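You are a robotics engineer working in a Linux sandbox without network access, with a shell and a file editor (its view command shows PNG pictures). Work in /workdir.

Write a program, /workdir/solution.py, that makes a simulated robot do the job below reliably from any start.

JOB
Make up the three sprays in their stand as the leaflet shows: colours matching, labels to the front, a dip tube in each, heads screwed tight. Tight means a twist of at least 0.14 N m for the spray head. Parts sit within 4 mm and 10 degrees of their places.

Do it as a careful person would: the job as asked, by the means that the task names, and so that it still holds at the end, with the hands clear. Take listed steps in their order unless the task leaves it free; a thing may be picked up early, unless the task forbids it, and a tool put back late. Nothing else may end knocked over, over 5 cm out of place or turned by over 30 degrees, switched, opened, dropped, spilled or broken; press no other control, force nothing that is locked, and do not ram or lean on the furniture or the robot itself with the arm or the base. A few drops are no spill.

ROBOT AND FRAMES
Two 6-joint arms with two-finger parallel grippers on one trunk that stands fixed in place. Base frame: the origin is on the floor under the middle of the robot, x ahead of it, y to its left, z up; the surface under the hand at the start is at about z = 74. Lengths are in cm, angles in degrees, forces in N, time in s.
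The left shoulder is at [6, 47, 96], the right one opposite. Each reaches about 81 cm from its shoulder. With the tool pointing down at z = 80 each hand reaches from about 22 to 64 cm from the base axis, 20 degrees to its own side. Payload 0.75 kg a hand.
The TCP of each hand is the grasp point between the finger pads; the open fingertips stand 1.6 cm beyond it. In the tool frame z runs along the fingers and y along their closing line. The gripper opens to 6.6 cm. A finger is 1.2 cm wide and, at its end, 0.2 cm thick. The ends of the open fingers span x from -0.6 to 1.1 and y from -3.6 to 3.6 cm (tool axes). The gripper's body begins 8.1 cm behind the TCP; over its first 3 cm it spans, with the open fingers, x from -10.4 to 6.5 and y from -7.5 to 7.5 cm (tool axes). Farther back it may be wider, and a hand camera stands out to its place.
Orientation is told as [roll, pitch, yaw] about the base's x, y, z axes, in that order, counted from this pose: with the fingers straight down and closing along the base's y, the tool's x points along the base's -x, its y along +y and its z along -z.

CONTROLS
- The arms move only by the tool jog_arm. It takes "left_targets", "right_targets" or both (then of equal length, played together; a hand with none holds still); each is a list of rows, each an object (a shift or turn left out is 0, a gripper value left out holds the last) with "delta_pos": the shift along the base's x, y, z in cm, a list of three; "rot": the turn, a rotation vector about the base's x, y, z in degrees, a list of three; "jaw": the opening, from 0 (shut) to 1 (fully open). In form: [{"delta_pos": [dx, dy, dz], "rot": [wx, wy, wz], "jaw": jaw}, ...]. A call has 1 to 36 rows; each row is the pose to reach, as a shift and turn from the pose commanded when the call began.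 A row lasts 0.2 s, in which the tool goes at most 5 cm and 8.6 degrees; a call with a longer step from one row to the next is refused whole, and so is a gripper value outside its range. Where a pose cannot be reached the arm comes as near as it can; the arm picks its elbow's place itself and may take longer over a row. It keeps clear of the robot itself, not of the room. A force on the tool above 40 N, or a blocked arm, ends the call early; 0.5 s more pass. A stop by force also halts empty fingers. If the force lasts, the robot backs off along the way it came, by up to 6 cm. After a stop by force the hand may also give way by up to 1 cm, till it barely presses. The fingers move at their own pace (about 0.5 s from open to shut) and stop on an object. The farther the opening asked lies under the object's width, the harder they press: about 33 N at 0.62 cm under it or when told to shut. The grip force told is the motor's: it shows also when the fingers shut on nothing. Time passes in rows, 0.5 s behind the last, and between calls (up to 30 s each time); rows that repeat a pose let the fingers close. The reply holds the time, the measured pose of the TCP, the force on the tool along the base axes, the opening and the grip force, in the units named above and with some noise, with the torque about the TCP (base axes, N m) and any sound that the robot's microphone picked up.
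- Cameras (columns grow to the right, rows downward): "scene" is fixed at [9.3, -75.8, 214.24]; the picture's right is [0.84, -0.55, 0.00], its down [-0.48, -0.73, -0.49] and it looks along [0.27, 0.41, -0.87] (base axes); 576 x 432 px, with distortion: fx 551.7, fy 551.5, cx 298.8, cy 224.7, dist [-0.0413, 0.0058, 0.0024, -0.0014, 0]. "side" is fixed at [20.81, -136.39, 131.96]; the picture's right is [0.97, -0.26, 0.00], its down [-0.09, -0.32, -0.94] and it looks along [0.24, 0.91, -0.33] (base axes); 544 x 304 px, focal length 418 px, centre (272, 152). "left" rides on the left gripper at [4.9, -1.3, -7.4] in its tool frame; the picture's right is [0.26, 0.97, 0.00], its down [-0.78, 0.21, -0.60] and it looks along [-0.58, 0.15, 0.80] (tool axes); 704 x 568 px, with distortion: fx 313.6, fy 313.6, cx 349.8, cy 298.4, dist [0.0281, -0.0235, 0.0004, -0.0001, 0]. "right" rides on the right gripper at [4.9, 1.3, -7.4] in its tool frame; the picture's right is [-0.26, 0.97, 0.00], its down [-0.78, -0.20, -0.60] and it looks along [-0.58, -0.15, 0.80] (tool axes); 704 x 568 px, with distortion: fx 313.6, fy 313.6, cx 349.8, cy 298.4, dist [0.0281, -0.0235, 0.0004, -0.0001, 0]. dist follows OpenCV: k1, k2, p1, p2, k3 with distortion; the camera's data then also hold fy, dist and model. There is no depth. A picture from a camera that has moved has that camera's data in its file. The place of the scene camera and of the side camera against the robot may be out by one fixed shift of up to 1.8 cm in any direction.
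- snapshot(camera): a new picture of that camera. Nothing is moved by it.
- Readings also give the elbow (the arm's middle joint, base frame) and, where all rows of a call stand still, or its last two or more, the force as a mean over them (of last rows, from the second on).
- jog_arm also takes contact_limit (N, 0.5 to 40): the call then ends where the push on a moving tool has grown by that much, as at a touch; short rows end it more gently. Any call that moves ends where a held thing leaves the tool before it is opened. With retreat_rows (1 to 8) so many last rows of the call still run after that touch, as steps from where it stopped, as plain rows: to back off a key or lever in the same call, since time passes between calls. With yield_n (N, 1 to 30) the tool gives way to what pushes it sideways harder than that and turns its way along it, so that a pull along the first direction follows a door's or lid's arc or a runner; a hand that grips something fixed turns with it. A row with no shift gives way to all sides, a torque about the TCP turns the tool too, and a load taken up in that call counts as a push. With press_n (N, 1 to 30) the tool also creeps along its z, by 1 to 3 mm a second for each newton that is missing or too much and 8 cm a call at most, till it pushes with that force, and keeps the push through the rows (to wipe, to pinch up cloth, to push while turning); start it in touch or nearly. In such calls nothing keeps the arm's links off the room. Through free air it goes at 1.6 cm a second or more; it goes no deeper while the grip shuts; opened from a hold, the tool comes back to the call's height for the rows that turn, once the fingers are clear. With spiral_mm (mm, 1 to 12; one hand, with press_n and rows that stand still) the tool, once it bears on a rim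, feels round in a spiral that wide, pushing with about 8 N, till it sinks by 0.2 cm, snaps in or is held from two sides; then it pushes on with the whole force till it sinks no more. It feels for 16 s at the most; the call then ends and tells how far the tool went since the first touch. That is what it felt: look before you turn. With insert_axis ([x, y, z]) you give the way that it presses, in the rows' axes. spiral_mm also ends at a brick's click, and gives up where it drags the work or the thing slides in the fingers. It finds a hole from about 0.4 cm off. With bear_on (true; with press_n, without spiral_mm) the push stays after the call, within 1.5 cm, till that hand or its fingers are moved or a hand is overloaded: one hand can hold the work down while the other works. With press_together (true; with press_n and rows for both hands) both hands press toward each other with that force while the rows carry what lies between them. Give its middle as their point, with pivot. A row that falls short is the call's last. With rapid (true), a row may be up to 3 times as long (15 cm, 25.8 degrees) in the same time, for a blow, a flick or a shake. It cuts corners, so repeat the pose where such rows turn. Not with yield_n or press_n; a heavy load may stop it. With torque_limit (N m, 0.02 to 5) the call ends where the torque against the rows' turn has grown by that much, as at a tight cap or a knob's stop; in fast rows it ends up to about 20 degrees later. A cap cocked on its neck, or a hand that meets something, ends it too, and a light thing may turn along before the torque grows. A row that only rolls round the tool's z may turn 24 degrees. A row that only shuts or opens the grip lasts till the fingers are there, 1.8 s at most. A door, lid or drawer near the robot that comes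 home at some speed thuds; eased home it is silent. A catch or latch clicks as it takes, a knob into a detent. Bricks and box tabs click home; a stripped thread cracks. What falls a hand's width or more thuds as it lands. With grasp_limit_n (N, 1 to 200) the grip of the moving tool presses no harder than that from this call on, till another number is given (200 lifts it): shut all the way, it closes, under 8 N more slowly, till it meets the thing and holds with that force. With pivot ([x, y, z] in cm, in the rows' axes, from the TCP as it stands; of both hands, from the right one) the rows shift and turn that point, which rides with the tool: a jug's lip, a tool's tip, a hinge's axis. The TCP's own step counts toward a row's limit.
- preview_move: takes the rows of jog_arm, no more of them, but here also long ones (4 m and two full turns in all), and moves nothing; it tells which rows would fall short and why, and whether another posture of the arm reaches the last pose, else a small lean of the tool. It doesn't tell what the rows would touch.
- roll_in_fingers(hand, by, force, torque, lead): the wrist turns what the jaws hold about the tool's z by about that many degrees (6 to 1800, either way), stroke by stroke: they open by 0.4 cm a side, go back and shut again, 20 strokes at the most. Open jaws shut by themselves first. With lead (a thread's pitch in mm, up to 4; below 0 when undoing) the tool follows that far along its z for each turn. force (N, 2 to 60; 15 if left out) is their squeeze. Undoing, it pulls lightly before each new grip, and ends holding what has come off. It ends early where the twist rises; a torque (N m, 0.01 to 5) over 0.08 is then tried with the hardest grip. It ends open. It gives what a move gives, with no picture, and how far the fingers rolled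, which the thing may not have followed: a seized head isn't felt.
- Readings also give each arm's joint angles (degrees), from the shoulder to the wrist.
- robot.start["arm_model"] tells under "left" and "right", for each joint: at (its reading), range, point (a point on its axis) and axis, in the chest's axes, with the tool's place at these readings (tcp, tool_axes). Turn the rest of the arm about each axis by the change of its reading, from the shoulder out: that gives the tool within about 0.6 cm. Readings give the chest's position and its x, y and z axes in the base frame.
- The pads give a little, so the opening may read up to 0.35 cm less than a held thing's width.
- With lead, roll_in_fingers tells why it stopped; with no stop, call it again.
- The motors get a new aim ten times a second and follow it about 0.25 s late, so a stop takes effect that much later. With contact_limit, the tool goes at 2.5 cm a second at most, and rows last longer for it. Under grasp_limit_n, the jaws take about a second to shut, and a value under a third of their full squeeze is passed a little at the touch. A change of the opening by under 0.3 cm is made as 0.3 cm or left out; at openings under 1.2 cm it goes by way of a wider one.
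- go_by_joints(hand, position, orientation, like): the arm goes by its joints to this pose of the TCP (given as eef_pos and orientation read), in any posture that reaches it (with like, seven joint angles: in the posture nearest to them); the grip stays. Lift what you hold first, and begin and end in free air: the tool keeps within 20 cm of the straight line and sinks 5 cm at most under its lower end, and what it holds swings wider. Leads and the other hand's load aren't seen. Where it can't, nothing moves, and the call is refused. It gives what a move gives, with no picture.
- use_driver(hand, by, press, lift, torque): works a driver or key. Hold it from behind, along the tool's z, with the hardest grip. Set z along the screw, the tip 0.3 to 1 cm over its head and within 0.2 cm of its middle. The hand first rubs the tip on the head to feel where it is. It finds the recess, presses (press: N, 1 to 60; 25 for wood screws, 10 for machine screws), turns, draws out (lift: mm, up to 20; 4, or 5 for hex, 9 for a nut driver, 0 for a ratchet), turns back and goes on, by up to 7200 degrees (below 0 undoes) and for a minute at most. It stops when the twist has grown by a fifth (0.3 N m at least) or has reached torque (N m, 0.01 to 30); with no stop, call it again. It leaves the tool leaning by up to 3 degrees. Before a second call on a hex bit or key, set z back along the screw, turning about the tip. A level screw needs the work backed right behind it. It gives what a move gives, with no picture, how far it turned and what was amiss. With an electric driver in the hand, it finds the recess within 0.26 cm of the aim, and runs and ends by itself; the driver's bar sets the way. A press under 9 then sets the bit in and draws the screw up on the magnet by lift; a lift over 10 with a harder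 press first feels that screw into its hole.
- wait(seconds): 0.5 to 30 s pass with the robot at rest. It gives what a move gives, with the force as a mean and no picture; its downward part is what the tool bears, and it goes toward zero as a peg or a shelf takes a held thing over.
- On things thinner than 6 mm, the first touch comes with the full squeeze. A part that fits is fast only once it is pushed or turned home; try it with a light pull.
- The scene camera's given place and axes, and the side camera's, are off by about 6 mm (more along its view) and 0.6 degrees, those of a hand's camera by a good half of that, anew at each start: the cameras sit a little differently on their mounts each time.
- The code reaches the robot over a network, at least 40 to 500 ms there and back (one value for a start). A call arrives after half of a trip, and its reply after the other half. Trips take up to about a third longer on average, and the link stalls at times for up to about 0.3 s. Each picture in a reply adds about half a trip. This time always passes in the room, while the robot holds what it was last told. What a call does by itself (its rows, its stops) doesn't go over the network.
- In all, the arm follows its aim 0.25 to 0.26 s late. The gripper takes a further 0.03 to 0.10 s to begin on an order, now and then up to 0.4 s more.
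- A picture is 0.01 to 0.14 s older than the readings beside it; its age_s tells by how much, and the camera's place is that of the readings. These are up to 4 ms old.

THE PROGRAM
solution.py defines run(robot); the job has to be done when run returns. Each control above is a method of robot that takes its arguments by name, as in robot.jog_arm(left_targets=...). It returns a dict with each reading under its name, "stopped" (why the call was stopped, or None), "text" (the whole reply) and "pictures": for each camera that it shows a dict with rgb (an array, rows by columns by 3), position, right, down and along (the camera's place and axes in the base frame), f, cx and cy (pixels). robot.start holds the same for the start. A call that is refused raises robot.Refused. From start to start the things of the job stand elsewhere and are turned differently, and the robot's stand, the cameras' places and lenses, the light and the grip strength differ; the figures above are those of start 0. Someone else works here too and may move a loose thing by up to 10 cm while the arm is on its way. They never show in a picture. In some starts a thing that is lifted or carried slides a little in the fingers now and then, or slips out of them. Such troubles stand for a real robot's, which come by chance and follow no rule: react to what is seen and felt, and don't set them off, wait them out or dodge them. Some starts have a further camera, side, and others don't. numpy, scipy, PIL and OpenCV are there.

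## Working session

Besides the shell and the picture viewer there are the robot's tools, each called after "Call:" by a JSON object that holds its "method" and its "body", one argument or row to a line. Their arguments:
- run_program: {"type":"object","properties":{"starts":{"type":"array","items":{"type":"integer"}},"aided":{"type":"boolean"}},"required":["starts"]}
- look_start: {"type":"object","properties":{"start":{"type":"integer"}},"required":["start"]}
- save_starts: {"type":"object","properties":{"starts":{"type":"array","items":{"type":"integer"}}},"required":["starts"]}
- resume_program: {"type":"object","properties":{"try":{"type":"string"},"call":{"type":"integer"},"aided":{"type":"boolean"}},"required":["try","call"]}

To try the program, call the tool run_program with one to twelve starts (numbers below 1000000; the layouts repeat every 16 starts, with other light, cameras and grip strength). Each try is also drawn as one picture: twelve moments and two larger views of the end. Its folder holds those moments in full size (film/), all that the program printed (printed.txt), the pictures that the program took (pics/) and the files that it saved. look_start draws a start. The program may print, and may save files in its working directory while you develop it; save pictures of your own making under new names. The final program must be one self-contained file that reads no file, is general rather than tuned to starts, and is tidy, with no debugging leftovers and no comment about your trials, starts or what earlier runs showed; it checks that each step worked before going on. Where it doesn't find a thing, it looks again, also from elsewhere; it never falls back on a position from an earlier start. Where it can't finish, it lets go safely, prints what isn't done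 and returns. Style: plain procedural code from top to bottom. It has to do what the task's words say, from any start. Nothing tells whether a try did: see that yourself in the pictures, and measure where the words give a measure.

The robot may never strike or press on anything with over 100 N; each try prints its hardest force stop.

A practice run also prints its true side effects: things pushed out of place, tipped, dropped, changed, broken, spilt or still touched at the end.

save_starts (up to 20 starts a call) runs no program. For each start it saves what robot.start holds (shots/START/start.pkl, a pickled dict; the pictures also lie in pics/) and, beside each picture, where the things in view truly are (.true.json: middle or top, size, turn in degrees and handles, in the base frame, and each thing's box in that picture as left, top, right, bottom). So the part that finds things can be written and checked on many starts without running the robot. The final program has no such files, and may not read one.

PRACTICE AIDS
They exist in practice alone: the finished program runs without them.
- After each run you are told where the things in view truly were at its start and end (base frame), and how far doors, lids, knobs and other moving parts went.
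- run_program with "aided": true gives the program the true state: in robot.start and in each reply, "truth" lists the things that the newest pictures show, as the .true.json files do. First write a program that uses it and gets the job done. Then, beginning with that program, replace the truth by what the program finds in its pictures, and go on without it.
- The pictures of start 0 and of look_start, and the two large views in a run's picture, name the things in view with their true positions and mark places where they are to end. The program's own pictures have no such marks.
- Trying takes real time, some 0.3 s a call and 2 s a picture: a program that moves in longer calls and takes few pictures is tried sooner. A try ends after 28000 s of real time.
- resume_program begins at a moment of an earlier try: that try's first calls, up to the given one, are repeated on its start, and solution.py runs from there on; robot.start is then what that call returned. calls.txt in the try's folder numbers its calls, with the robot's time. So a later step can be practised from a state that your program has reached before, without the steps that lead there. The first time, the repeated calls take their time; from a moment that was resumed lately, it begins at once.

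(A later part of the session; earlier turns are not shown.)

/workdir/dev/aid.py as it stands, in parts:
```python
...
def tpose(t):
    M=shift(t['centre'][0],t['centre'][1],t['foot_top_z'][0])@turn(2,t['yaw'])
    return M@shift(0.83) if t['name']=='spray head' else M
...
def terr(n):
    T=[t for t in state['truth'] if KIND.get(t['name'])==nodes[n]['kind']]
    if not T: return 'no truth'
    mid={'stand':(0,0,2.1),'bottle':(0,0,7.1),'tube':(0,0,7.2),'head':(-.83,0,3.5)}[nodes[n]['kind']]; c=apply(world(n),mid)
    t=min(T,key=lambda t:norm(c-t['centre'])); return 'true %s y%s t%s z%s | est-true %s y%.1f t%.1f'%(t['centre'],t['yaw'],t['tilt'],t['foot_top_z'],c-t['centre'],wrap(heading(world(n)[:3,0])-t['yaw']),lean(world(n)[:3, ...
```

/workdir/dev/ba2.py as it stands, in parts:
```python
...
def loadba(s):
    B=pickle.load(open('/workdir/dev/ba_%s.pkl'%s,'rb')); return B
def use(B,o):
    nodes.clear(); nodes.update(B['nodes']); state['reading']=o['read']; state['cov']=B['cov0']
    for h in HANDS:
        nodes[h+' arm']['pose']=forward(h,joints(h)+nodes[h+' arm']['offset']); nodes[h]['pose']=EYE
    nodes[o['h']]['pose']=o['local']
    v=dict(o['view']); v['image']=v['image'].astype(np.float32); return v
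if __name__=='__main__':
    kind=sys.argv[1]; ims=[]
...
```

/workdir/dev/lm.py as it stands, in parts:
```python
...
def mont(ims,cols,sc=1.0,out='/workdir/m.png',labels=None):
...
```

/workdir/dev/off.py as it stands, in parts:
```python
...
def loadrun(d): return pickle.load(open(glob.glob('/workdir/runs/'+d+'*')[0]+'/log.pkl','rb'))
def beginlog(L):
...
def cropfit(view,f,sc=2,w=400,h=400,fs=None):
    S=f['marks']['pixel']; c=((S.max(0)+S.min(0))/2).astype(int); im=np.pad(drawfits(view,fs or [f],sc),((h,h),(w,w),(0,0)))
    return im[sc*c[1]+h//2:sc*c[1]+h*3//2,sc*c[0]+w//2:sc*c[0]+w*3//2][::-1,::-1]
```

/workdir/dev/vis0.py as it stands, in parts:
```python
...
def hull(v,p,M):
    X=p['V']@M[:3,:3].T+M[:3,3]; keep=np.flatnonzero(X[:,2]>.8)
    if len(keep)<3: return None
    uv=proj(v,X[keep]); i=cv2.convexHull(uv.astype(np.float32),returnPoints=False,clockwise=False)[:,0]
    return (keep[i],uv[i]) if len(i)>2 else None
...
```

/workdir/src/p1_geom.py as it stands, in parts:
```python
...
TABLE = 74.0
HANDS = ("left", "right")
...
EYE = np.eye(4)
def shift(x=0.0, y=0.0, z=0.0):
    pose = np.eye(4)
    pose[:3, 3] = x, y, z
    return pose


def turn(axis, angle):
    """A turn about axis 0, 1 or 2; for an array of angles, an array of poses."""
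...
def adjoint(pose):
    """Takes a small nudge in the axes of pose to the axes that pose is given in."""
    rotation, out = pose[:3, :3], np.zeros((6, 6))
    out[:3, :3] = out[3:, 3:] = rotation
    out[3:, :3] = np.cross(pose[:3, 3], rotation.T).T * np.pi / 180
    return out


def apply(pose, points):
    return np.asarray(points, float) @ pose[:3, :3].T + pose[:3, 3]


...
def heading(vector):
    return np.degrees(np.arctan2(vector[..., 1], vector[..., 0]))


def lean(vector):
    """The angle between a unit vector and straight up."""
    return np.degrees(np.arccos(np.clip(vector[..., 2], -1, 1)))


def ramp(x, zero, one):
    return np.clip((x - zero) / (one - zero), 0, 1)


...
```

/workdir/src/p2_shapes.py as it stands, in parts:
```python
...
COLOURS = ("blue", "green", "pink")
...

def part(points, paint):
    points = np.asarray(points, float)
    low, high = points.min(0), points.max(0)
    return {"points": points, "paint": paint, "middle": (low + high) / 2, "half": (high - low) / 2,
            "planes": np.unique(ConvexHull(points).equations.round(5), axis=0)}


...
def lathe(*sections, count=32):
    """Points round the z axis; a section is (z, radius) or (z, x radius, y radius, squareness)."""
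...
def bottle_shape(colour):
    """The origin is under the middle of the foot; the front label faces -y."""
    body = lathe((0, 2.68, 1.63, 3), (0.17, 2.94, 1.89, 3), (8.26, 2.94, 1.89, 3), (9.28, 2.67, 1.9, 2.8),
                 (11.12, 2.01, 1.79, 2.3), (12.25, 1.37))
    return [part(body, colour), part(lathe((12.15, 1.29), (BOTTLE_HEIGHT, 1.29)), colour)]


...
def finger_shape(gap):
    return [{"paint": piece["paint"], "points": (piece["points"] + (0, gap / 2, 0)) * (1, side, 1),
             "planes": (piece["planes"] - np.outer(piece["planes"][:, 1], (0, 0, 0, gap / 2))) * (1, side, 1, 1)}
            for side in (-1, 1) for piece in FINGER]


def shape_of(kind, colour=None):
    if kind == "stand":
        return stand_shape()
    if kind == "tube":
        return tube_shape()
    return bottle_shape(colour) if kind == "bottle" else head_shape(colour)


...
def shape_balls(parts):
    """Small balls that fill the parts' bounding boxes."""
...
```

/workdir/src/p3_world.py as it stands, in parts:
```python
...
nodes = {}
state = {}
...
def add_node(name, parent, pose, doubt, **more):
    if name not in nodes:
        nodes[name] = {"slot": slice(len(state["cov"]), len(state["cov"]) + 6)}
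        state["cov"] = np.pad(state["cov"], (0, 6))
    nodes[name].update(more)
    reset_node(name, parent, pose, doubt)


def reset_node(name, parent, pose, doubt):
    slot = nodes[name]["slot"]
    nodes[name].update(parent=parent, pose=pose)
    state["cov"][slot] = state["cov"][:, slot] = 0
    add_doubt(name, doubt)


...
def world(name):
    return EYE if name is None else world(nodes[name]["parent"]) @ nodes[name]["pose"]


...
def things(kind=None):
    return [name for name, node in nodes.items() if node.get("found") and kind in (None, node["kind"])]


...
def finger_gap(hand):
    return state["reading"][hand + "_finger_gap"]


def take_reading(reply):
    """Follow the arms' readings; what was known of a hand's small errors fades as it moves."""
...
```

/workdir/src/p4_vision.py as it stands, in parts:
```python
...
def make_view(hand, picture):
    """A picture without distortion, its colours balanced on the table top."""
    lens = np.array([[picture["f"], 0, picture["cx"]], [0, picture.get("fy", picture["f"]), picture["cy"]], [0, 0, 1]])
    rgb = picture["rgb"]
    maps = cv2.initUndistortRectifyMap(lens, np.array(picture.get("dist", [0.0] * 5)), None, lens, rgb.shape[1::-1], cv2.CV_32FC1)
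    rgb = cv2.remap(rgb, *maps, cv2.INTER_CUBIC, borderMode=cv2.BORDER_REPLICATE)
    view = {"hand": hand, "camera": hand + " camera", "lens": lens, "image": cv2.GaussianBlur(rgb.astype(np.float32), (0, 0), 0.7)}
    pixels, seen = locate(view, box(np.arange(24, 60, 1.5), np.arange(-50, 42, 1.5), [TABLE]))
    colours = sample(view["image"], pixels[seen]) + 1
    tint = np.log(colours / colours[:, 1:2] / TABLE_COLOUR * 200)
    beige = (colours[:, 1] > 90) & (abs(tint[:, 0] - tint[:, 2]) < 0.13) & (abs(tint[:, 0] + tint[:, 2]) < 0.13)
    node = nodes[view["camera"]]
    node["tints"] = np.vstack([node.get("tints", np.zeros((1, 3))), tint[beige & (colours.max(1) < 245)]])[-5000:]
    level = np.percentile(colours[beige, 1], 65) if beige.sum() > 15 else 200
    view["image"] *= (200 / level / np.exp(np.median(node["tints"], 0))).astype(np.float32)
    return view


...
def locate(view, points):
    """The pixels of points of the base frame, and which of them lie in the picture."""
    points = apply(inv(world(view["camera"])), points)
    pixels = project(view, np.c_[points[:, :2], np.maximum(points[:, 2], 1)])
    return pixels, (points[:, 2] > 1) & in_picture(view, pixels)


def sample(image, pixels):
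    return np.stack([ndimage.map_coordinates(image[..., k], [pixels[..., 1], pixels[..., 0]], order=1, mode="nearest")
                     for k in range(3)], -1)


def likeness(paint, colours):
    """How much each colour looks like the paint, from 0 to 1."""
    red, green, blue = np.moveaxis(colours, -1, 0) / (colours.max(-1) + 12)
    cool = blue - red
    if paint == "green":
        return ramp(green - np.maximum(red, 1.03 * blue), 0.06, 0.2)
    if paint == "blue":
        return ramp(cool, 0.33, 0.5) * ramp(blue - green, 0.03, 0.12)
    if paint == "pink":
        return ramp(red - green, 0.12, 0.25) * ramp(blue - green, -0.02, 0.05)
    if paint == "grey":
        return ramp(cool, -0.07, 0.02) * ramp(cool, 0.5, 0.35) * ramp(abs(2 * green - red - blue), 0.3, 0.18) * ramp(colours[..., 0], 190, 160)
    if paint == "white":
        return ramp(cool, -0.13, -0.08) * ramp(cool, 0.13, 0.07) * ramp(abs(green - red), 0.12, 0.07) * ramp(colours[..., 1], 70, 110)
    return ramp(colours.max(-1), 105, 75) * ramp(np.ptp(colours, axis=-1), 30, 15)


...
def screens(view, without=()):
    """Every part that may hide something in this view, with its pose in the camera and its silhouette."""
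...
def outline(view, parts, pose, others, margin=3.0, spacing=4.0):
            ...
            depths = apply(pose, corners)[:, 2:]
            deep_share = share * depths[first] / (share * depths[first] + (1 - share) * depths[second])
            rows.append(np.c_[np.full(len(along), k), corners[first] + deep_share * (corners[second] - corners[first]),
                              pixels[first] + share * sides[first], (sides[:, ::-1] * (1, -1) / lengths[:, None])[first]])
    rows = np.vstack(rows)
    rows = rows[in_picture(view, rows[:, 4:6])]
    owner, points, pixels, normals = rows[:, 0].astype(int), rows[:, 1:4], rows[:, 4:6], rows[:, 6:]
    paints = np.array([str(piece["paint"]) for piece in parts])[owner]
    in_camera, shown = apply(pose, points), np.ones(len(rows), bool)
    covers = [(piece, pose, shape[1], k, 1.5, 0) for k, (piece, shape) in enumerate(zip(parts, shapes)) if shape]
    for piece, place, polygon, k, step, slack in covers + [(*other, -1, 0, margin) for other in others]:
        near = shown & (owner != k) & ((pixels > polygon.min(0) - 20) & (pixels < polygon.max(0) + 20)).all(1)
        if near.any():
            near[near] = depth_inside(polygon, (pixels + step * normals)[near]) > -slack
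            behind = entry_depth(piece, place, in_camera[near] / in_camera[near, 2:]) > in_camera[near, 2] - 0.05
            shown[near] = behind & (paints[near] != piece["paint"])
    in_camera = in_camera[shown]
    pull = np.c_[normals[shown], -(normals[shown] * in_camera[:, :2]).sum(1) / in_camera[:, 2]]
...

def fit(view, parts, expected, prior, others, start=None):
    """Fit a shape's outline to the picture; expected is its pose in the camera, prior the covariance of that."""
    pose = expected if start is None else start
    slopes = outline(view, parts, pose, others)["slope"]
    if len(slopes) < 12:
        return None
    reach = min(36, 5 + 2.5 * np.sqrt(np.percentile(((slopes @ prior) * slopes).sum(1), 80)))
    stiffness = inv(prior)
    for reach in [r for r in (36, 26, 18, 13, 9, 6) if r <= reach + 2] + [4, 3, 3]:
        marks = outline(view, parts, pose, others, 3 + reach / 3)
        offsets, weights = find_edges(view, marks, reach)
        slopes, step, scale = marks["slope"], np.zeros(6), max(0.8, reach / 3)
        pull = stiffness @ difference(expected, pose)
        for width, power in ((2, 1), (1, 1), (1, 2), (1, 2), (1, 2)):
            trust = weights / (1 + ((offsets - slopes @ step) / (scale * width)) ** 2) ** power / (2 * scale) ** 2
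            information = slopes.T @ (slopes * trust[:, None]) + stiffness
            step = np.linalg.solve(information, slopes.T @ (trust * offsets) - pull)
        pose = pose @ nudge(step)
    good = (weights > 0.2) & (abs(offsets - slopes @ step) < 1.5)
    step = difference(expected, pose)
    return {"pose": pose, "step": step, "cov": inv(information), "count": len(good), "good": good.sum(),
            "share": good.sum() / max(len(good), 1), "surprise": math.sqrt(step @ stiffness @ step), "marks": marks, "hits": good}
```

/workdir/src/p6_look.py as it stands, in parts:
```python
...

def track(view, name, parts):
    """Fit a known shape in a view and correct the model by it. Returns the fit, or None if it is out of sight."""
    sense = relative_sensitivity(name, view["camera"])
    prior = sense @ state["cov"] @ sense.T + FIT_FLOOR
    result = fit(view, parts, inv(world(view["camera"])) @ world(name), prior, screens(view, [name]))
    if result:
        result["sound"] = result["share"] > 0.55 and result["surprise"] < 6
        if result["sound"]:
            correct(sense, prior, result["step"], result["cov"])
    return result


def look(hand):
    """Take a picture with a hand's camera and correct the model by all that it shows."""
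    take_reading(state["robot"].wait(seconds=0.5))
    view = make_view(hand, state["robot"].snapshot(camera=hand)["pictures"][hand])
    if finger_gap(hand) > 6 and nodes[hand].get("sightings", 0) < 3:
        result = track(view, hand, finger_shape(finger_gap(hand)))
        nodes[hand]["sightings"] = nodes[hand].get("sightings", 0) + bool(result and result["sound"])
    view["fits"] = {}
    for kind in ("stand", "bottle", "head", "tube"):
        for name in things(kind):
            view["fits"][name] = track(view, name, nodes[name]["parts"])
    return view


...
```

View /workdir/m.png

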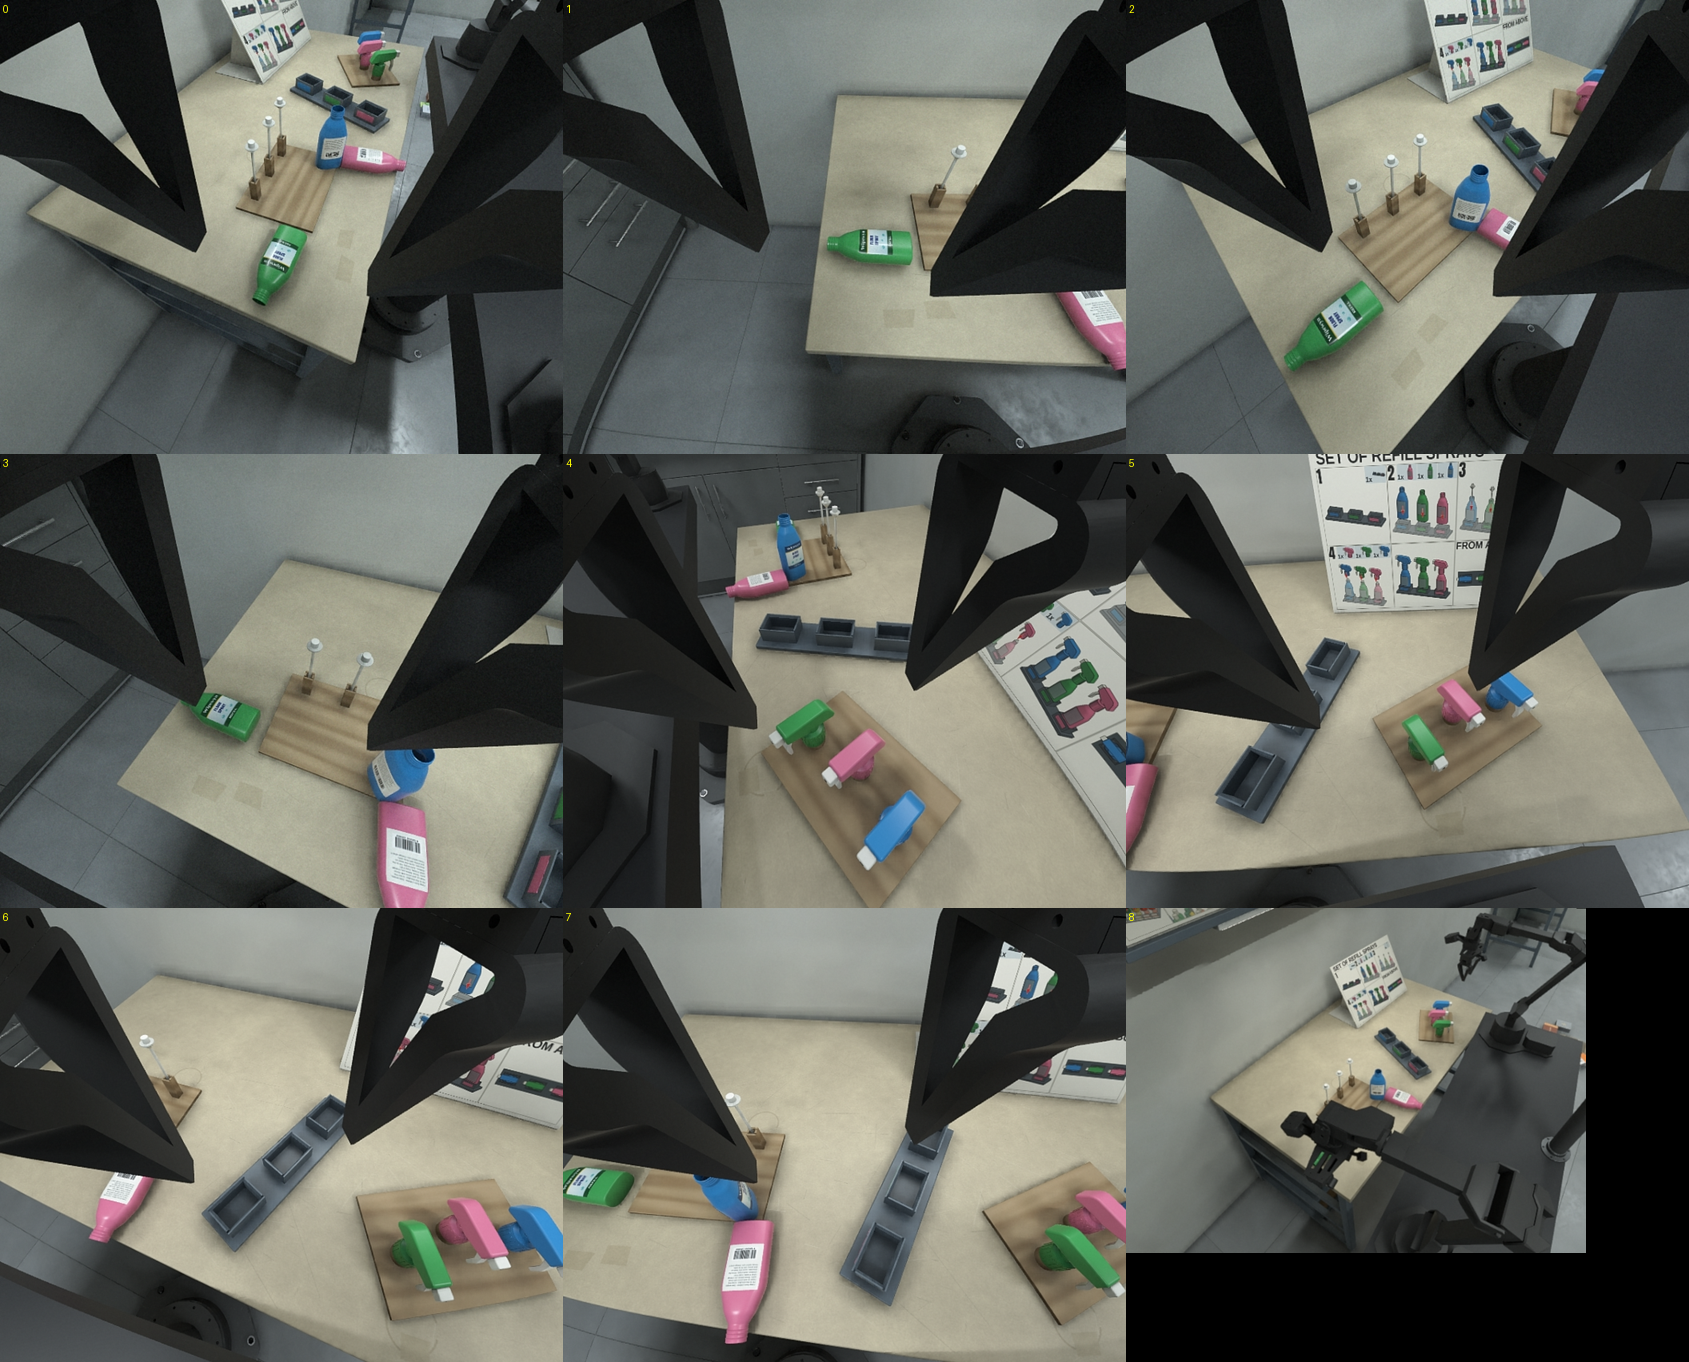

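```bash
cd /workdir; cat dev/lab1.py; cat > dev/d1.py <<'E'
exec(open('/workdir/dev/off.py').read())
ims=[]
for s,k in((41,2),(41,5),(32,6),(35,0),(38,7),(40,3)):
    L=loadrun('015_start%d'%s); beginlog(L)
    for l in L[:8]:
        take_reading(l['read']); v=make_view(l['cam'],l['pic'])
        if l is L[k]: V=v
    c=V['image']; red,green,blue=np.moveaxis(c,-1,0)/(c.max(-1)+12); cool=blue-red
    table=ramp(cool,-0.06,-0.10)*ramp(cool,-0.27,-0.22)*ramp(abs(green-red+.03),0.08,0.05)*ramp(c[...,1],70,100)
    warm=ramp(cool,-0.06,-0.10)*ramp(green-blue,0,0.05)*ramp(red-green,-0.05,0)
    ims.append(np.clip(c,0,255).astype(np.uint8)[::-1,::-1])
    ims.append((255*np.dstack([warm,table,likeness('grey',c)])).astype(np.uint8)[::-1,::-1])
    ims.append((255*np.dstack([likeness('pink',c),likeness('green',c),likeness('blue',c)])+200*likeness('white',c)[...,None]).clip(0,255).astype(np.uint8)[::-1,::-1])
mont(ims,6,.45)
E
python3 dev/d1.py
```

```text
from ba2 import *
xs=np.linspace(-2.9,2.9,59); zs=np.linspace(11,1.5,96); Xg,Zg=np.meshgrid(xs,zs); Yg=1.89*(1-abs(Xg/2.94)**3)**(1/3)
out={}
for s in (1,2,7,12,15):
    B=loadba(s)
    for o in B['V']:
        v=use(B,o)
        for n in things('bottle'):
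            M=inv(world(v['camera']))@world(n); eye=inv(M)[:3,3]-(0,0,6); side=np.sign(eye[1]); fac=abs(eye[1])/norm(eye)
            pts=np.stack([-side*Xg,side*Yg,Zg],-1).reshape(-1,3); px,ok=locate(v,apply(world(n),pts))
            if not ok.all() or fac<.3: continue
            im=sample(v['image'],px).reshape(96,59,3)
            if (im.max(-1)<60).mean()>.15: continue
            out.setdefault((nodes[n]['colour'],side),[]).append((fac/norm(eye),np.clip(im,0,255).astype(np.uint8),'%.1f %.0f'%(fac,norm(eye))))
ims=[];lb=[]
for k in sorted(out):
    a=sorted(out[k],key=lambda t:-t[0]); idx=np.linspace(0,len(a)-1,12).astype(int); ims+=[a[i][1] for i in idx]; lb+=[a[i][2] for i in idx]
mont(ims,12,2,labels=lb)
```

View /workdir/m.png

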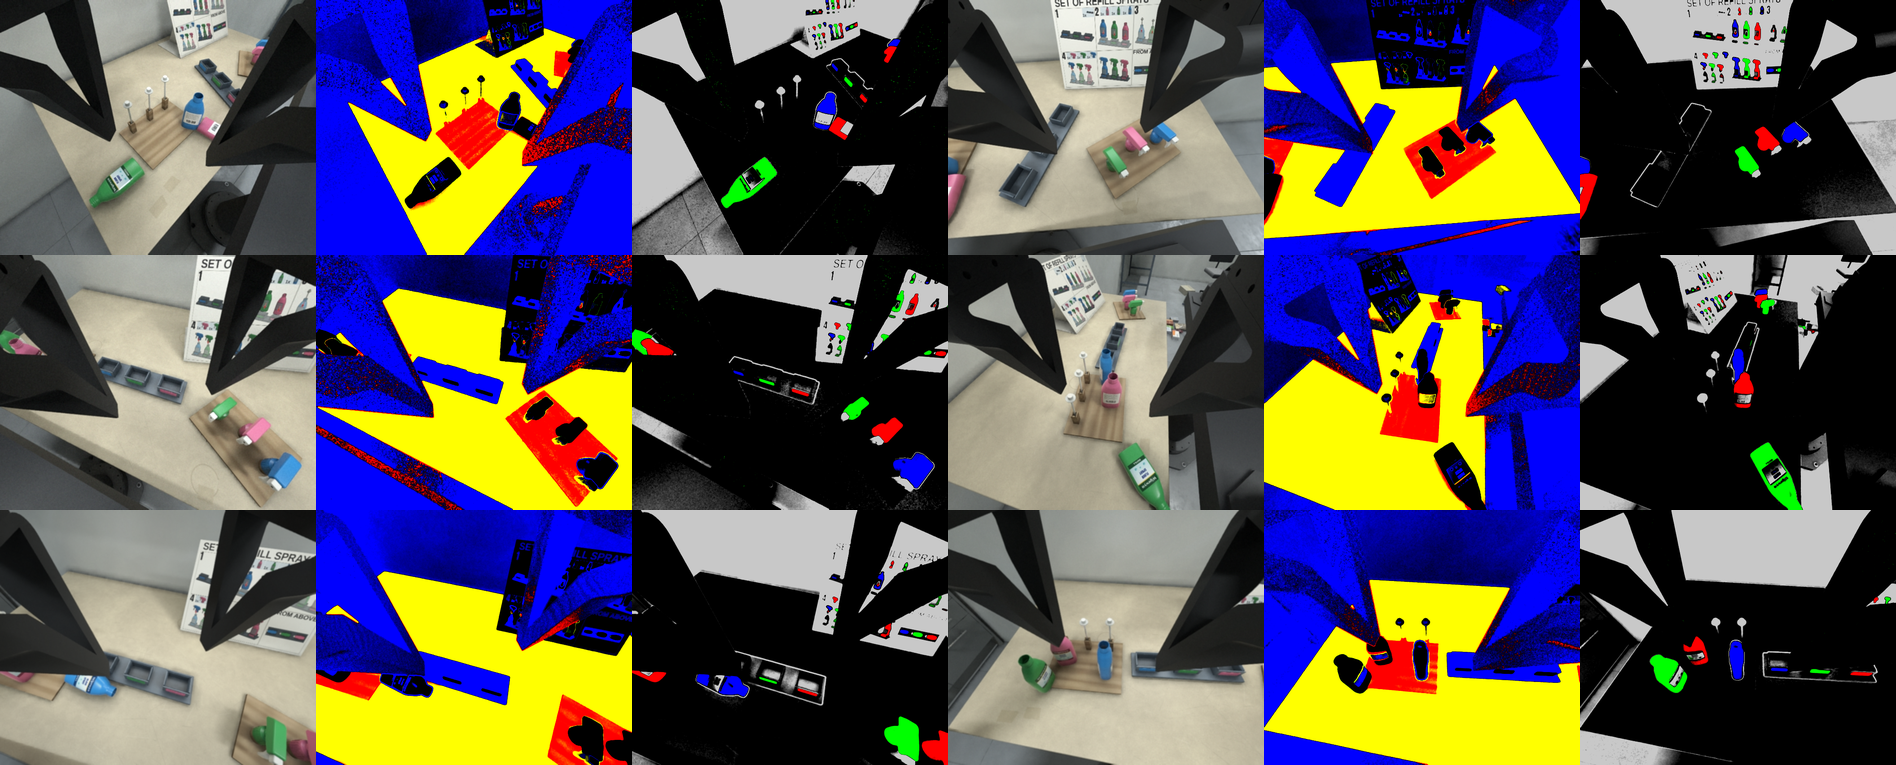

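```bash
cd /workdir; cat > dev/d2.py <<'E'
from ba2 import *
xs=np.linspace(-2.9,2.9,59); zs=np.linspace(11,1.5,96); Xg,Zg=np.meshgrid(xs,zs); Yg=1.89*(1-abs(Xg/2.94)**3)**(1/3)
out={}
for s in (1,2,7,12,15):
    B=loadba(s)
    for o in B['V']:
        v=use(B,o)
        for n in things('bottle'):
            M=inv(world(v['camera']))@world(n); eye=inv(M)[:3,3]-(0,0,6); side=np.sign(eye[1]); fac=abs(eye[1])/norm(eye)
            pts=np.stack([-side*Xg,side*Yg,Zg],-1).reshape(-1,3); px,ok=locate(v,apply(world(n),pts))
            if not ok.all() or fac<.5: continue
            im=sample(v['image'],px).reshape(96,59,3)
            if (im.max(-1)<60).mean()>.15: continue
            out.setdefault((nodes[n]['colour'],side),[]).append((fac/norm(eye),np.clip(im,0,255).astype(np.uint8),'%.1f %.0f'%(fac,norm(eye))))
ims=[];lb=[]
for k in sorted(out):
    a=sorted(out[k],key=lambda t:-t[0]); ims+=[a[0][1]]; lb+=[str(k[1])]
mont(ims,6,5,labels=lb)
E
cd dev && python3 d2.py
```

```text
(no output)
```

View /workdir/m.png

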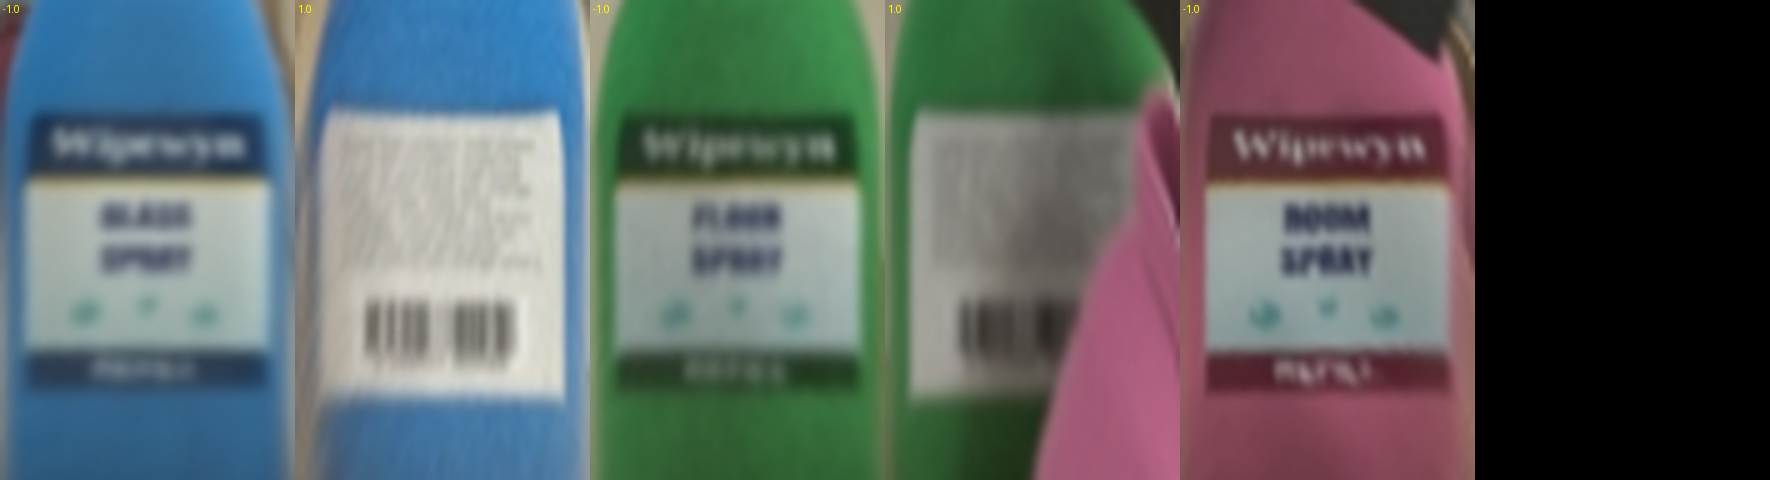

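```bash
cd /workdir; python3 - <<'E'
import re
p='src/p2_shapes.py'; s=open(p).read()
s=s.replace('''def part(points, paint):
    points = np.asarray(points, float)
    low, high = points.min(0), points.max(0)
    return {"points": points, "paint": paint, "middle": (low + high) / 2, "half": (high - low) / 2,
''','''def part(points, paint, labelled=False):
    points = np.asarray(points, float)
    low, high = points.min(0), points.max(0)
    return {"points": points, "paint": paint, "labelled": labelled, "middle": (low + high) / 2, "half": (high - low) / 2,
''')
s=s.replace("return [part(body, colour), part(lathe((12.15","return [part(body, colour, True), part(lathe((12.15")
s+='''def shape_skin(parts, paint, count=150):
    """Points spread over the parts of one paint, and normals as long as the area that each stands for."""
    hulls = [ConvexHull(piece["points"]) for piece in parts if piece["paint"] == paint]
    corners = np.vstack([hull.points[hull.simplices] for hull in hulls])
    normals = np.vstack([hull.equations[:, :3] for hull in hulls])
    areas = np.cumsum(norm(np.cross(corners[:, 1] - corners[:, 0], corners[:, 2] - corners[:, 0]), axis=1) / 2)
    chosen = np.searchsorted(areas, (np.arange(count) + 0.5) / count * areas[-1])
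    shares = np.random.default_rng(0).dirichlet((1, 1, 1), count)
    return (corners[chosen] * shares[:, :, None]).sum(1), normals[chosen] * areas[-1] / count


'''
open(p,'w').write(s)
p='src/p4_vision.py'; s=open(p).read()
s=s.replace('''    if paint == "white":
''','''    if paint == "table":
        return ramp(cool, -0.06, -0.1) * ramp(cool, -0.27, -0.22) * ramp(abs(green - red + 0.03), 0.08, 0.05) * ramp(colours[..., 1], 70, 100)
    if paint == "table or wood":
        return ramp(cool, -0.06, -0.1) * ramp(green - blue, 0, 0.05) * ramp(red - green, -0.05, 0) * ramp(colours[..., 0], 60, 90)
    if paint == "white":
''')
s=s.replace('''    in_camera, shown = apply(pose, points), np.ones(len(rows), bool)
''','''    on_label = np.array([piece.get("labelled", False) for piece in parts])[owner] & (abs(points - (0, 0, 6)) < (2.5, 9, 2.9)).all(1)
    in_camera, shown = apply(pose, points), ~on_label
''')
s=s.replace('''def fit(view, parts, expected, prior, others, start=None):''','''def fit(view, parts, expected, prior, others, reach=36):''')
s=s.replace('''    pose = expected if start is None else start
''','''    pose = expected
''')
s=s.replace("reach = min(36, 5 +","reach = min(reach, 5 +")
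s=s.replace('''view = {"hand": hand, "camera": hand + " camera", "lens": lens, "image": cv2.GaussianBlur(rgb.astype(np.float32), (0, 0), 0.7)}''','''view = {"hand": hand, "camera": hand + " camera", "lens": lens, "reading": state["reading"],
            "image": cv2.GaussianBlur(rgb.astype(np.float32), (0, 0), 0.7)}''')
open(p,'w').write(s)
p='src/p6_look.py'; s=open(p).read()
s=s.replace("def track(view, name, parts):","def track(view, name, parts, reach=36):").replace("prior, screens(view, [name]))","prior, screens(view, [name]), reach)")
open(p,'w').write(s)
E
cat > src/p6s_survey.py <<'E'
# ---------------------------------------------------------------- finding things

SURVEY = {"left": ((40, 44, 109, -90), (28, 36, 107, -20), (34, 26, 109, -65), (33, 15, 109, 0)),
          "right": ((34, -55, 104, 90), (27, -42, 106, 10), (30, -28, 108, 35), (34, -15, 109, 20))}
# The ways in which a thing can rest, over the table top, and how far its tilt and height may differ from them.
RESTS = {"stand": [(EYE, 0.1, 0.03)],
         "bottle": [(shift(z=0.7), 0.7, 0.4), (shift(z=2) @ turn(0, 90), 3, 0.3), (shift(z=3) @ turn(1, 90), 3, 0.3)],
         "head": [(shift(z=2.2), 0.7, 0.15), (shift(z=1.7) @ turn(0, 95), 5, 0.4), (shift(z=1.7) @ turn(0, -95), 5, 0.4)],
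         "tube": [(shift(z=0.8), 1, 0.1), (shift(z=0.4) @ turn(0, 86), 3, 0.4)]}


def add_thing(name, kind, colour=None):
    parts = shape_of(kind, colour)
    paint = colour or ("grey" if kind == "stand" else "white")
    add_node(name, None, EYE, np.ones(6), kind=kind, colour=colour, paint=paint, parts=parts, balls=shape_balls(parts),
             skin=shape_skin(parts, paint), found=False)


def filled(view, polygons, margin):
    mask = np.zeros(view["image"].shape[:2], np.uint8)
    for polygon in polygons:
        cv2.fillConvexPoly(mask, np.int32(np.clip(polygon, -20000, 20000)), 1)
    return cv2.dilate(mask, np.ones((2 * margin + 1,) * 2, np.uint8)) > 0


def evidence(view, paint):
    """For each pixel, from 1 where it shows a thing of this paint that is not yet known, to -1 where it shows the table."""
    like, bare, others = likeness(paint, view["image"]), likeness("table or wood", view["image"]), screens(view)
    if paint == "white":
        like = np.clip(like - 2 * ramp(cv2.blur(like, (61, 61)), 0.15, 0.4), 0, 1)
    if paint == "grey":
        top = cv2.findNonZero(cv2.erode(np.uint8(bare > 0.5), np.ones((9, 9), np.uint8)))
        like = like * filled(view, [] if top is None else [cv2.convexHull(top)], 4)
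    out = like - (1 - like) * (0.25 + 0.75 * bare)
    out[filled(view, [polygon for _, _, polygon in others], 4) & (out < 0)] = 0
    out[filled(view, [polygon for piece, _, polygon in others if paint in (piece["paint"], "white", "grey")], 4)] = 0
    return np.pad(cv2.GaussianBlur(out, (0, 0), 1.5)[1:-1, 1:-1], 1)


def coverage(view, votes, skin, poses):
    """The sum of the votes under a shape, for each of its poses."""
    poses = (inv(world(view["camera"])) @ poses).astype(np.float32)
    points = poses[:, :3, :3] @ np.float32(skin[0].T) + poses[:, :3, 3:]
    depth = np.maximum(points[:, 2], 3)
    areas = np.maximum(-(poses[:, :3, :3] @ np.float32(skin[1].T) * points).sum(1), 0) / depth ** 3
    columns, rows = (np.clip(points[:, k] / depth * view["lens"][k, k] + view["lens"][k, 2] + 0.5, 0, votes.shape[1 - k] - 1).astype(int)
                     for k in (0, 1))
    return (votes[rows, columns] * areas).sum(1) * view["lens"][0, 0] ** 2


def search(view, votes, skin, rest):
    """The place and turn on the table at which a resting shape collects the most votes, or None."""
    chance, camera, count = state["chance"], world(view["camera"]), 1500
    rows, columns = np.nonzero(votes > 0.5)
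    if len(rows) < 25:
        return None
    rest = shift(*-apply(rest, skin[0].mean(0))[:2], TABLE) @ rest
    pixels = chance.choice(np.c_[columns, rows, np.ones(len(rows))], count)
    rays = pixels @ inv(view["lens"]).T @ camera[:3, :3].T
    yaws, anchors = chance.uniform(0, 360, count), apply(rest, chance.choice(skin[0], count))
    hits = camera[:3, 3] + rays * (anchors[:, 2:] - camera[2, 3]) / np.minimum(rays[:, 2:], -0.01)
    guesses = np.c_[(hits - (turn(2, yaws)[:, :3, :3] @ anchors[:, :, None])[:, :, 0])[:, :2], yaws]
    for spread in (1.2, 0.7, 0.4, 0.2, 0):
        guesses = guesses[(abs(guesses[:, :2] - (41, -10)) < (22, 66)).all(1)]
        if not len(guesses):
            return None
        poses = turn(2, guesses[:, 2]) @ rest
        poses[:, :2, 3] += guesses[:, :2]
        scores = coverage(view, votes, skin, poses)
        guesses = np.repeat(guesses[np.argsort(-scores)[:15]], 20, 0)
        guesses += chance.normal(size=guesses.shape) * spread * (1, 1, 15) * (np.arange(len(guesses)) % 20 > 0)[:, None]
    return poses[scores.argmax()] if scores.max() > 20 else None


def remember():
    return {name: dict(node) for name, node in nodes.items()}, state["cov"].copy(), state["reading"]


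def recall(memory):
    nodes.update({name: dict(node) for name, node in memory[0].items()})
    state.update(cov=memory[1].copy(), reading=memory[2])


def support(name, views, reach=36):
    """Track a thing through views. Returns by how many its outline points found outnumber those missed, and in how many views."""
    balance = sightings = 0
    for view in views:
        take_reading(view["reading"])
        result = track(view, name, nodes[name]["parts"], reach)
        if result:
            balance += 2 * result["good"] - result["count"] if result["surprise"] < 6 else -result["count"] / 2
            sightings += result["sound"]
    return balance, sightings


def suppose(name, view, in_camera, tilt, height):
    """Put a thing where one view suggests it, and fit it there."""
    take_reading(view["reading"])
    pose = world(view["camera"]) @ in_camera
    reset_node(name, None, pose, np.zeros(6))
    spread = adjoint(inv(pose) @ shift(*apply(pose, nodes[name]["skin"][0].mean(0)))) * (tilt, tilt, 15, 3, 3, height)
    state["cov"][nodes[name]["slot"], nodes[name]["slot"]] = spread @ spread.T
    nodes[name]["found"] = True
    return support(name, [view], 9)[0]


def find(name, views):
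    """Search views for a thing, and keep the guess that all of them bear out best."""
    before, guesses, best = remember(), [], (0, None)
    for view in views:
        take_reading(view["reading"])
        votes, memory = evidence(view, nodes[name]["paint"]), remember()
        for rest, tilt, height in RESTS[nodes[name]["kind"]]:
            pose = search(view, votes, nodes[name]["skin"], rest)
            if pose is not None:
                guesses.append((suppose(name, view, inv(world(view["camera"])) @ pose, tilt, height), view, remember()))
                recall(memory)
    for balance, view, memory in sorted(guesses, key=lambda guess: -guess[0])[:5]:
        recall(memory)
        others = sorted((other for other in views if other is not view), key=lambda other: other["hand"] != view["hand"])
        more, sightings = support(name, others)
        state.get("debug",[]).append((name,balance,more,sightings,world(name)[:3,3].round(1),round(heading(world(name)[:3,0])),round(lean(world(name)[:3,2]))))
        if balance > 0 and sightings and balance + more > best[0]:
            best = balance + more, remember()
    recall(best[1] or before)
    take_reading(before[2])
    return nodes[name]["found"]


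E
sed -i '/^def add_thing(name,kind,colour,pose/,+2d' dev/aid.py
cat > dev/d3.py <<'E'
exec(open('/workdir/dev/off.py').read())
def alltruth(L):
    T=[]
    for l in L[:-1]:
        for t in l['truth'] or []:
            if not any(norm(np.subtract(t['centre'],u['centre']))<1 and u['name']==t['name'] for u in T): T.append(t)
    return T
def loadviews(s,run='015'):
    L=loadrun('%s_start%d'%(run,s)); beginlog(L); V=[]; state['truth']=alltruth(L)
    for l in L:
        if l['cam'] not in HANDS: continue
        take_reading(l['read']); v=make_view(l['cam'],l['pic']); V.append(v)
        if nodes[l['cam']].get('sightings',0)<3: r=track(v,l['cam'],finger_shape(finger_gap(l['cam']))); nodes[l['cam']]['sightings']=nodes[l['cam']].get('sightings',0)+1
    add_thing('stand','stand')
    for k in('bottle','head'):
        for c in COLOURS: add_thing(c+' '+k,k,c)
    for k in range(3): add_thing('tube %d'%k,'tube')
    return L,V
if __name__=='__main__':
  for s in map(int,sys.argv[1:]):
    L,V=loadviews(s); print('== start',s)
    for n in [n for n in nodes if 'kind' in nodes[n]]:
        state['debug']=[]; t0=time.time(); ok=find(n,V)
        print(n,'%.1fs'%(time.time()-t0),terr(n) if ok else 'NOT FOUND')
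        print('      ',' | '.join('%d %d %d %s y%d t%d'%d[1:] for d in state['debug']))
E
python3 dev/d3.py 41 32
```

```text
== start 41
stand 1.3s true [43.2, -25.0, 76.1] y151.0 t0 z[74.0, 78.2] | est-true [-0.33 -0.12  0.  ] y0.1 t0.0
       102 629 6 [ 42.9 -25.1  74. ] y151 t0 | 94 384 6 [ 42.8 -24.9  74. ] y-29 t0 | 80 398 6 [ 42.8 -24.9  74. ] y-29 t0 | 74 409 6 [ 42.8 -25.   74. ] y-29 t0 | 71 408 6 [ 42.8 -24.9  74. ] y-29 t0
blue bottle 1.2s true [41.0, 1.8, 81.9] y25.0 t0 z[74.8, 89.0] | est-true [-0.15 -0.15 -0.07] y179.4 t0.1
       38 104 5 [40.9  1.6 74.7] y25 t0 | 30 108 5 [40.9  1.6 74.7] y25 t0 | 18 125 5 [40.9  1.7 74.7] y-156 t0 | 13 125 5 [40.9  1.6 74.7] y-154 t0 | 0 -234 0 [42.5 -3.5 77. ] y-47 t90
green bottle 1.1s true [44.8, 30.6, 75.9] y-8.0 t90 z[73.8, 77.9] | est-true [ 0.04 -0.16 -0.11] y-179.7 t89.8
       71 176 4 [43.9 23.4 75.8] y172 t90 | 54 191 4 [43.9 23.4 75.8] y172 t90 | 49 201 4 [43.9 23.4 75.8] y172 t90 | 37 209 4 [43.9 23.4 75.8] y172 t90 | 17 13 1 [42.6 23.6 77.1] y-110 t93
pink bottle 1.3s true [31.0, -0.9, 75.9] y-88.0 t90 z[73.9, 77.8] | est-true [-0.14 -0.1  -0.06] y-0.4 t90.0
       70 220 7 [38.  -0.8 75.9] y-88 t90 | 35 255 7 [38.  -0.8 75.8] y-88 t90 | 33 258 7 [38.  -0.8 75.8] y-88 t90 | 31 259 7 [37.9 -0.8 75.8] y-88 t90 | 23 38 5 [37.9 -0.  76.7] y34 t92
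blue head 1.1s true [37.7, -58.5, 79.7] y21.0 t0 z[76.2, 83.2] | est-true [-0.47 -0.15  0.04] y-0.2 t0.2
       68 78 3 [ 38.  -58.4  76.2] y21 t0 | 47 99 3 [ 38.  -58.4  76.2] y21 t0 | 22 -19 1 [ 38.1 -58.4  76.2] y-145 t0 | 15 -182 0 [ 38.2 -58.   75.8] y-153 t98 | 12 -153 0 [ 38.3 -58.9  75.6] y33 t92
green head 1.2s true [32.2, -44.3, 79.7] y21.0 t0 z[76.2, 83.2] | est-true [-0.34 -0.09  0.03] y-0.4 t0.0
       79 199 4 [ 32.6 -44.1  76.2] y21 t0 | 74 204 4 [ 32.6 -44.1  76.2] y21 t0 | 56 222 4 [ 32.6 -44.1  76.2] y21 t0 | 43 235 4 [ 32.6 -44.1  76.2] y21 t0 | 26 252 4 [ 32.6 -44.1  76.2] y21 t0
pink head 1.3s true [36.8, -50.7, 79.7] y21.0 t0 z[76.2, 83.2] | est-true [-0.4  -0.08  0.05] y-0.2 t0.1
       83 181 5 [ 37.2 -50.5  76.2] y21 t0 | 58 206 5 [ 37.2 -50.5  76.2] y21 t0 | 47 217 5 [ 37.2 -50.5  76.2] y21 t0 | 42 215 5 [ 37.2 -50.5  76.2] y21 t0 | 19 245 5 [ 37.2 -50.5  76.2] y21 t0
tube 0 1.0s true [52.8, 1.6, 82.0] y85.0 t1 z[74.8, 89.2] | est-true [-0.14 -0.22  0.01] y103.1 t0.4
       19 21 2 [52.6  1.4 74.8] y-172 t0 | 18 21 2 [52.6  1.4 74.8] y29 t0 | 12 -22 0 [53.1  8.6 74.8] y146 t0 | 11 -16 0 [53.7 16.  74.8] y126 t0 | 11 -214 0 [53.1  1.9 74.4] y125 t86
tube 1 1.1s NOT FOUND
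       10 -15 1 [53.8 16.1 74.8] y120 t0 | 7 -21 0 [53.1  8.6 74.8] y137 t0 | 0 -9 1 [53.7 16.1 74.8] y135 t0 | 0 -135 0 [ 21.9 -22.1  74.4] y-10 t86 | -5 0 1 [53.7 16.1 74.8] y97 t0
tube 2 1.0s NOT FOUND
       10 -18 0 [53.7 16.1 74.8] y120 t0 | 7 -23 0 [53.1  8.6 74.8] y132 t0 | 0 -68 0 [ 72.  -31.6  74.4] y-74 t86 | 0 -135 0 [ 21.8 -22.5  74.4] y-7 t86 | -1 -162 0 [ 61.4 -22.5  74.4] y-171 t86
== start 32
stand 1.4s true [45.6, -13.0, 76.1] y-88.0 t0 z[74.0, 78.2] | est-true [-0.25 -0.06 -0.  ] y-0.5 t0.0
       137 367 6 [ 45.3 -13.2  74. ] y92 t0 | 118 368 6 [ 45.5 -13.   74. ] y92 t0 | 106 691 5 [ 45.4 -13.1  74. ] y-89 t0 | 81 411 6 [ 45.4 -13.1  74. ] y92 t0 | 39 392 5 [ 45.4 -13.9  74. ] y91 t0
blue bottle 1.1s true [40.7, 10.7, 81.9] y176.0 t0 z[74.8, 89.0] | est-true [-0.13 -0.04  0.  ] y-3.5 t0.1
       17 65 4 [40.6 10.6 74.8] y172 t0 | 5 -28 1 [40.6 10.6 74.7] y-114 t0 | 5 -87 1 [ 33.9 -64.7  76.9] y92 t89 | 0 -311 0 [43.2 31.8 76. ] y174 t90 | 0 -104 0 [ 32.9 -55.4  74.7] y41 t0
green bottle 1.2s true [39.0, 29.7, 81.9] y-164.0 t0 z[74.8, 89.0] | est-true [0.03 0.04 0.01] y178.6 t0.0
       47 104 3 [39.  29.8 74.8] y-164 t0 | 45 109 3 [39.  29.7 74.8] y15 t0 | 44 110 3 [39.  29.7 74.8] y-165 t0 | 35 122 3 [39.  29.7 74.8] y15 t0 | 0 -253 0 [ 44.1 -53.8  76. ] y-173 t90
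pink bottle 1.2s true [37.0, 18.9, 81.9] y7.0 t0 z[74.8, 89.0] | est-true [-0.07  0.01  0.02] y-3.1 t0.2
       38 133 5 [36.9 18.9 74.8] y-173 t0 | 27 -132 1 [36.7 17.6 76. ] y173 t89 | 23 147 5 [36.9 18.9 74.8] y6 t0 | 19 155 5 [36.9 18.9 74.8] y4 t0 | 10 -57 0 [35.2 20.  77. ] y76 t90
blue head 1.0s true [33.7, -51.6, 79.7] y-34.0 t0 z[76.2, 83.2] | est-true [-0.79 -0.12  0.03] y-0.1 t0.2
       70 105 4 [ 33.6 -52.2  76.2] y-34 t0 | 45 129 4 [ 33.6 -52.2  76.2] y-34 t0 | 36 139 4 [ 33.6 -52.2  76.2] y-34 t0 | 9 -60 0 [ 33.6 -65.9  75.7] y158 t95 | 6 -54 0 [ 32.7 -65.7  75.7] y-2 t95
green head 1.3s true [42.1, -39.0, 79.7] y-34.0 t0 z[76.2, 83.2] | est-true [-0.64 -0.13  0.  ] y-0.2 t0.2
       52 191 5 [ 42.2 -39.6  76.2] y-34 t0 | 49 192 5 [ 42.2 -39.6  76.2] y-34 t0 | 45 200 5 [ 42.2 -39.6  76.2] y-34 t0 | 35 209 5 [ 42.2 -39.6  76.2] y-34 t0 | 29 211 5 [ 42.2 -39.6  76.2] y-34 t0
pink head 1.3s true [39.6, -46.4, 79.7] y-34.0 t0 z[76.2, 83.2] | est-true [-0.82 -0.15  0.03] y-0.1 t0.4
       68 151 4 [ 39.5 -47.   76.2] y-34 t0 | 59 161 4 [ 39.5 -47.   76.2] y-34 t0 | 43 175 4 [ 39.5 -47.   76.2] y-34 t0 | 38 179 4 [ 39.5 -47.   76.2] y-34 t0 | 2 -109 0 [ 37.9 -60.9  75.7] y-156 t95
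tube 0 1.0s true [45.9, 26.6, 82.0] y92.0 t1 z[74.8, 89.2] | est-true [-0.1  -0.14  0.  ] y-168.0 t0.4
       25 -12 1 [46.6 11.7 74.8] y-67 t1 | 22 27 2 [45.8 26.5 74.8] y-76 t0 | 20 26 2 [45.8 26.5 74.8] y104 t0 | 0 -156 0 [45.2 26.9 74.4] y64 t86 | 0 -91 0 [19.9  2.7 74.8] y32 t0
tube 1 1.1s true [46.7, 11.9, 82.0] y92.0 t1 z[74.8, 89.2] | est-true [-0.06 -0.11 -0.  ] y-134.2 t0.6
       28 -19 1 [46.6 11.7 74.8] y-42 t1 | 6 -20 1 [46.  18.9 74.8] y-106 t0 | 0 -129 0 [42.3 11.  74.4] y91 t86 | 0 -103 0 [19.7  3.  74.8] y46 t0 | 0 -31 0 [19.4  5.6 74.4] y-2 t86
tube 2 1.0s NOT FOUND
       12 -16 1 [46.  18.9 74.8] y-56 t0 | 10 -14 1 [46.  18.9 74.8] y-115 t0 | 5 -25 0 [47.1 -7.3 74.4] y169 t86 | 0 -91 0 [19.8  2.9 74.8] y38 t0 | 0 -22 1 [ 17.  -10.4  74.4] y179 t86
```

```bash
cd /workdir; python3 - <<'E'
p='src/p6_look.py'; s=open(p).read()
s=s.replace('''def track(view, name, parts, reach=36):
    """Fit a known shape in a view and correct the model by it. Returns the fit, or None if it is out of sight."""
''','''def in_socket(name):
    return nodes[name]["kind"] == "tube" and not nodes[name]["parent"] and lean(world(name)[:3, 2]) < 10


def track(view, name, reach=36):
    """Fit a thing or a hand in a view and correct the model by it. Returns the fit, or None if it is out of sight."""
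    parts = finger_shape(finger_gap(name)) if name in HANDS else nodes[name]["parts"][:-1 if in_socket(name) else None]
''')
s=s.replace("track(view, hand, finger_shape(finger_gap(hand)))","track(view, hand)").replace('track(view, name, nodes[name]["parts"])','track(view, name)')
open(p,'w').write(s)
p='src/p6s_survey.py'; s=open(p).read()
s=s.replace('track(view, name, nodes[name]["parts"], reach)','track(view, name, reach)')
open(p,'w').write(s)
p='dev/d3.py'; s=open(p).read()
s=s.replace("track(v,l['cam'],finger_shape(finger_gap(l['cam'])))","track(v,l['cam'])").replace("if __name__=='__main__':","if sys.argv[0].endswith('d3.py'):")
open(p,'w').write(s)
E
cat > dev/d4.py <<'E'
exec(open('/workdir/dev/d3.py').read())
ims=[];lb=[]
for s in (32,35,38,40,41,43):
    L,V=loadviews(s)
    for n in [n for n in nodes if nodes[n].get('kind') in('stand','bottle')]: find(n,V)
    T=[t for t in state['truth'] if t['name']=='dip tube']
    for k,t in enumerate(T): reset_node('tube %d'%k,None,tpose(t),(.7,.7,.1,.2,.2,.03)); nodes['tube %d'%k]['found']=True
    c=0
    for v in V[:4]:
        take_reading(v['reading'])
        for n in things('tube')[:2]:
            f=track(v,n)
            if f and c<6:
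                c+=1; ims.append(cropfit(v,f,4,260,320)); lb.append('%d n%d g%d'%(s,f['count'],f['good']))
    ims+=[ims[0]*0]*(6-c); lb+=['']*(6-c)
mont(ims,12,.62,labels=lb)
E
python3 dev/d4.py
```

```text
(no output)
```

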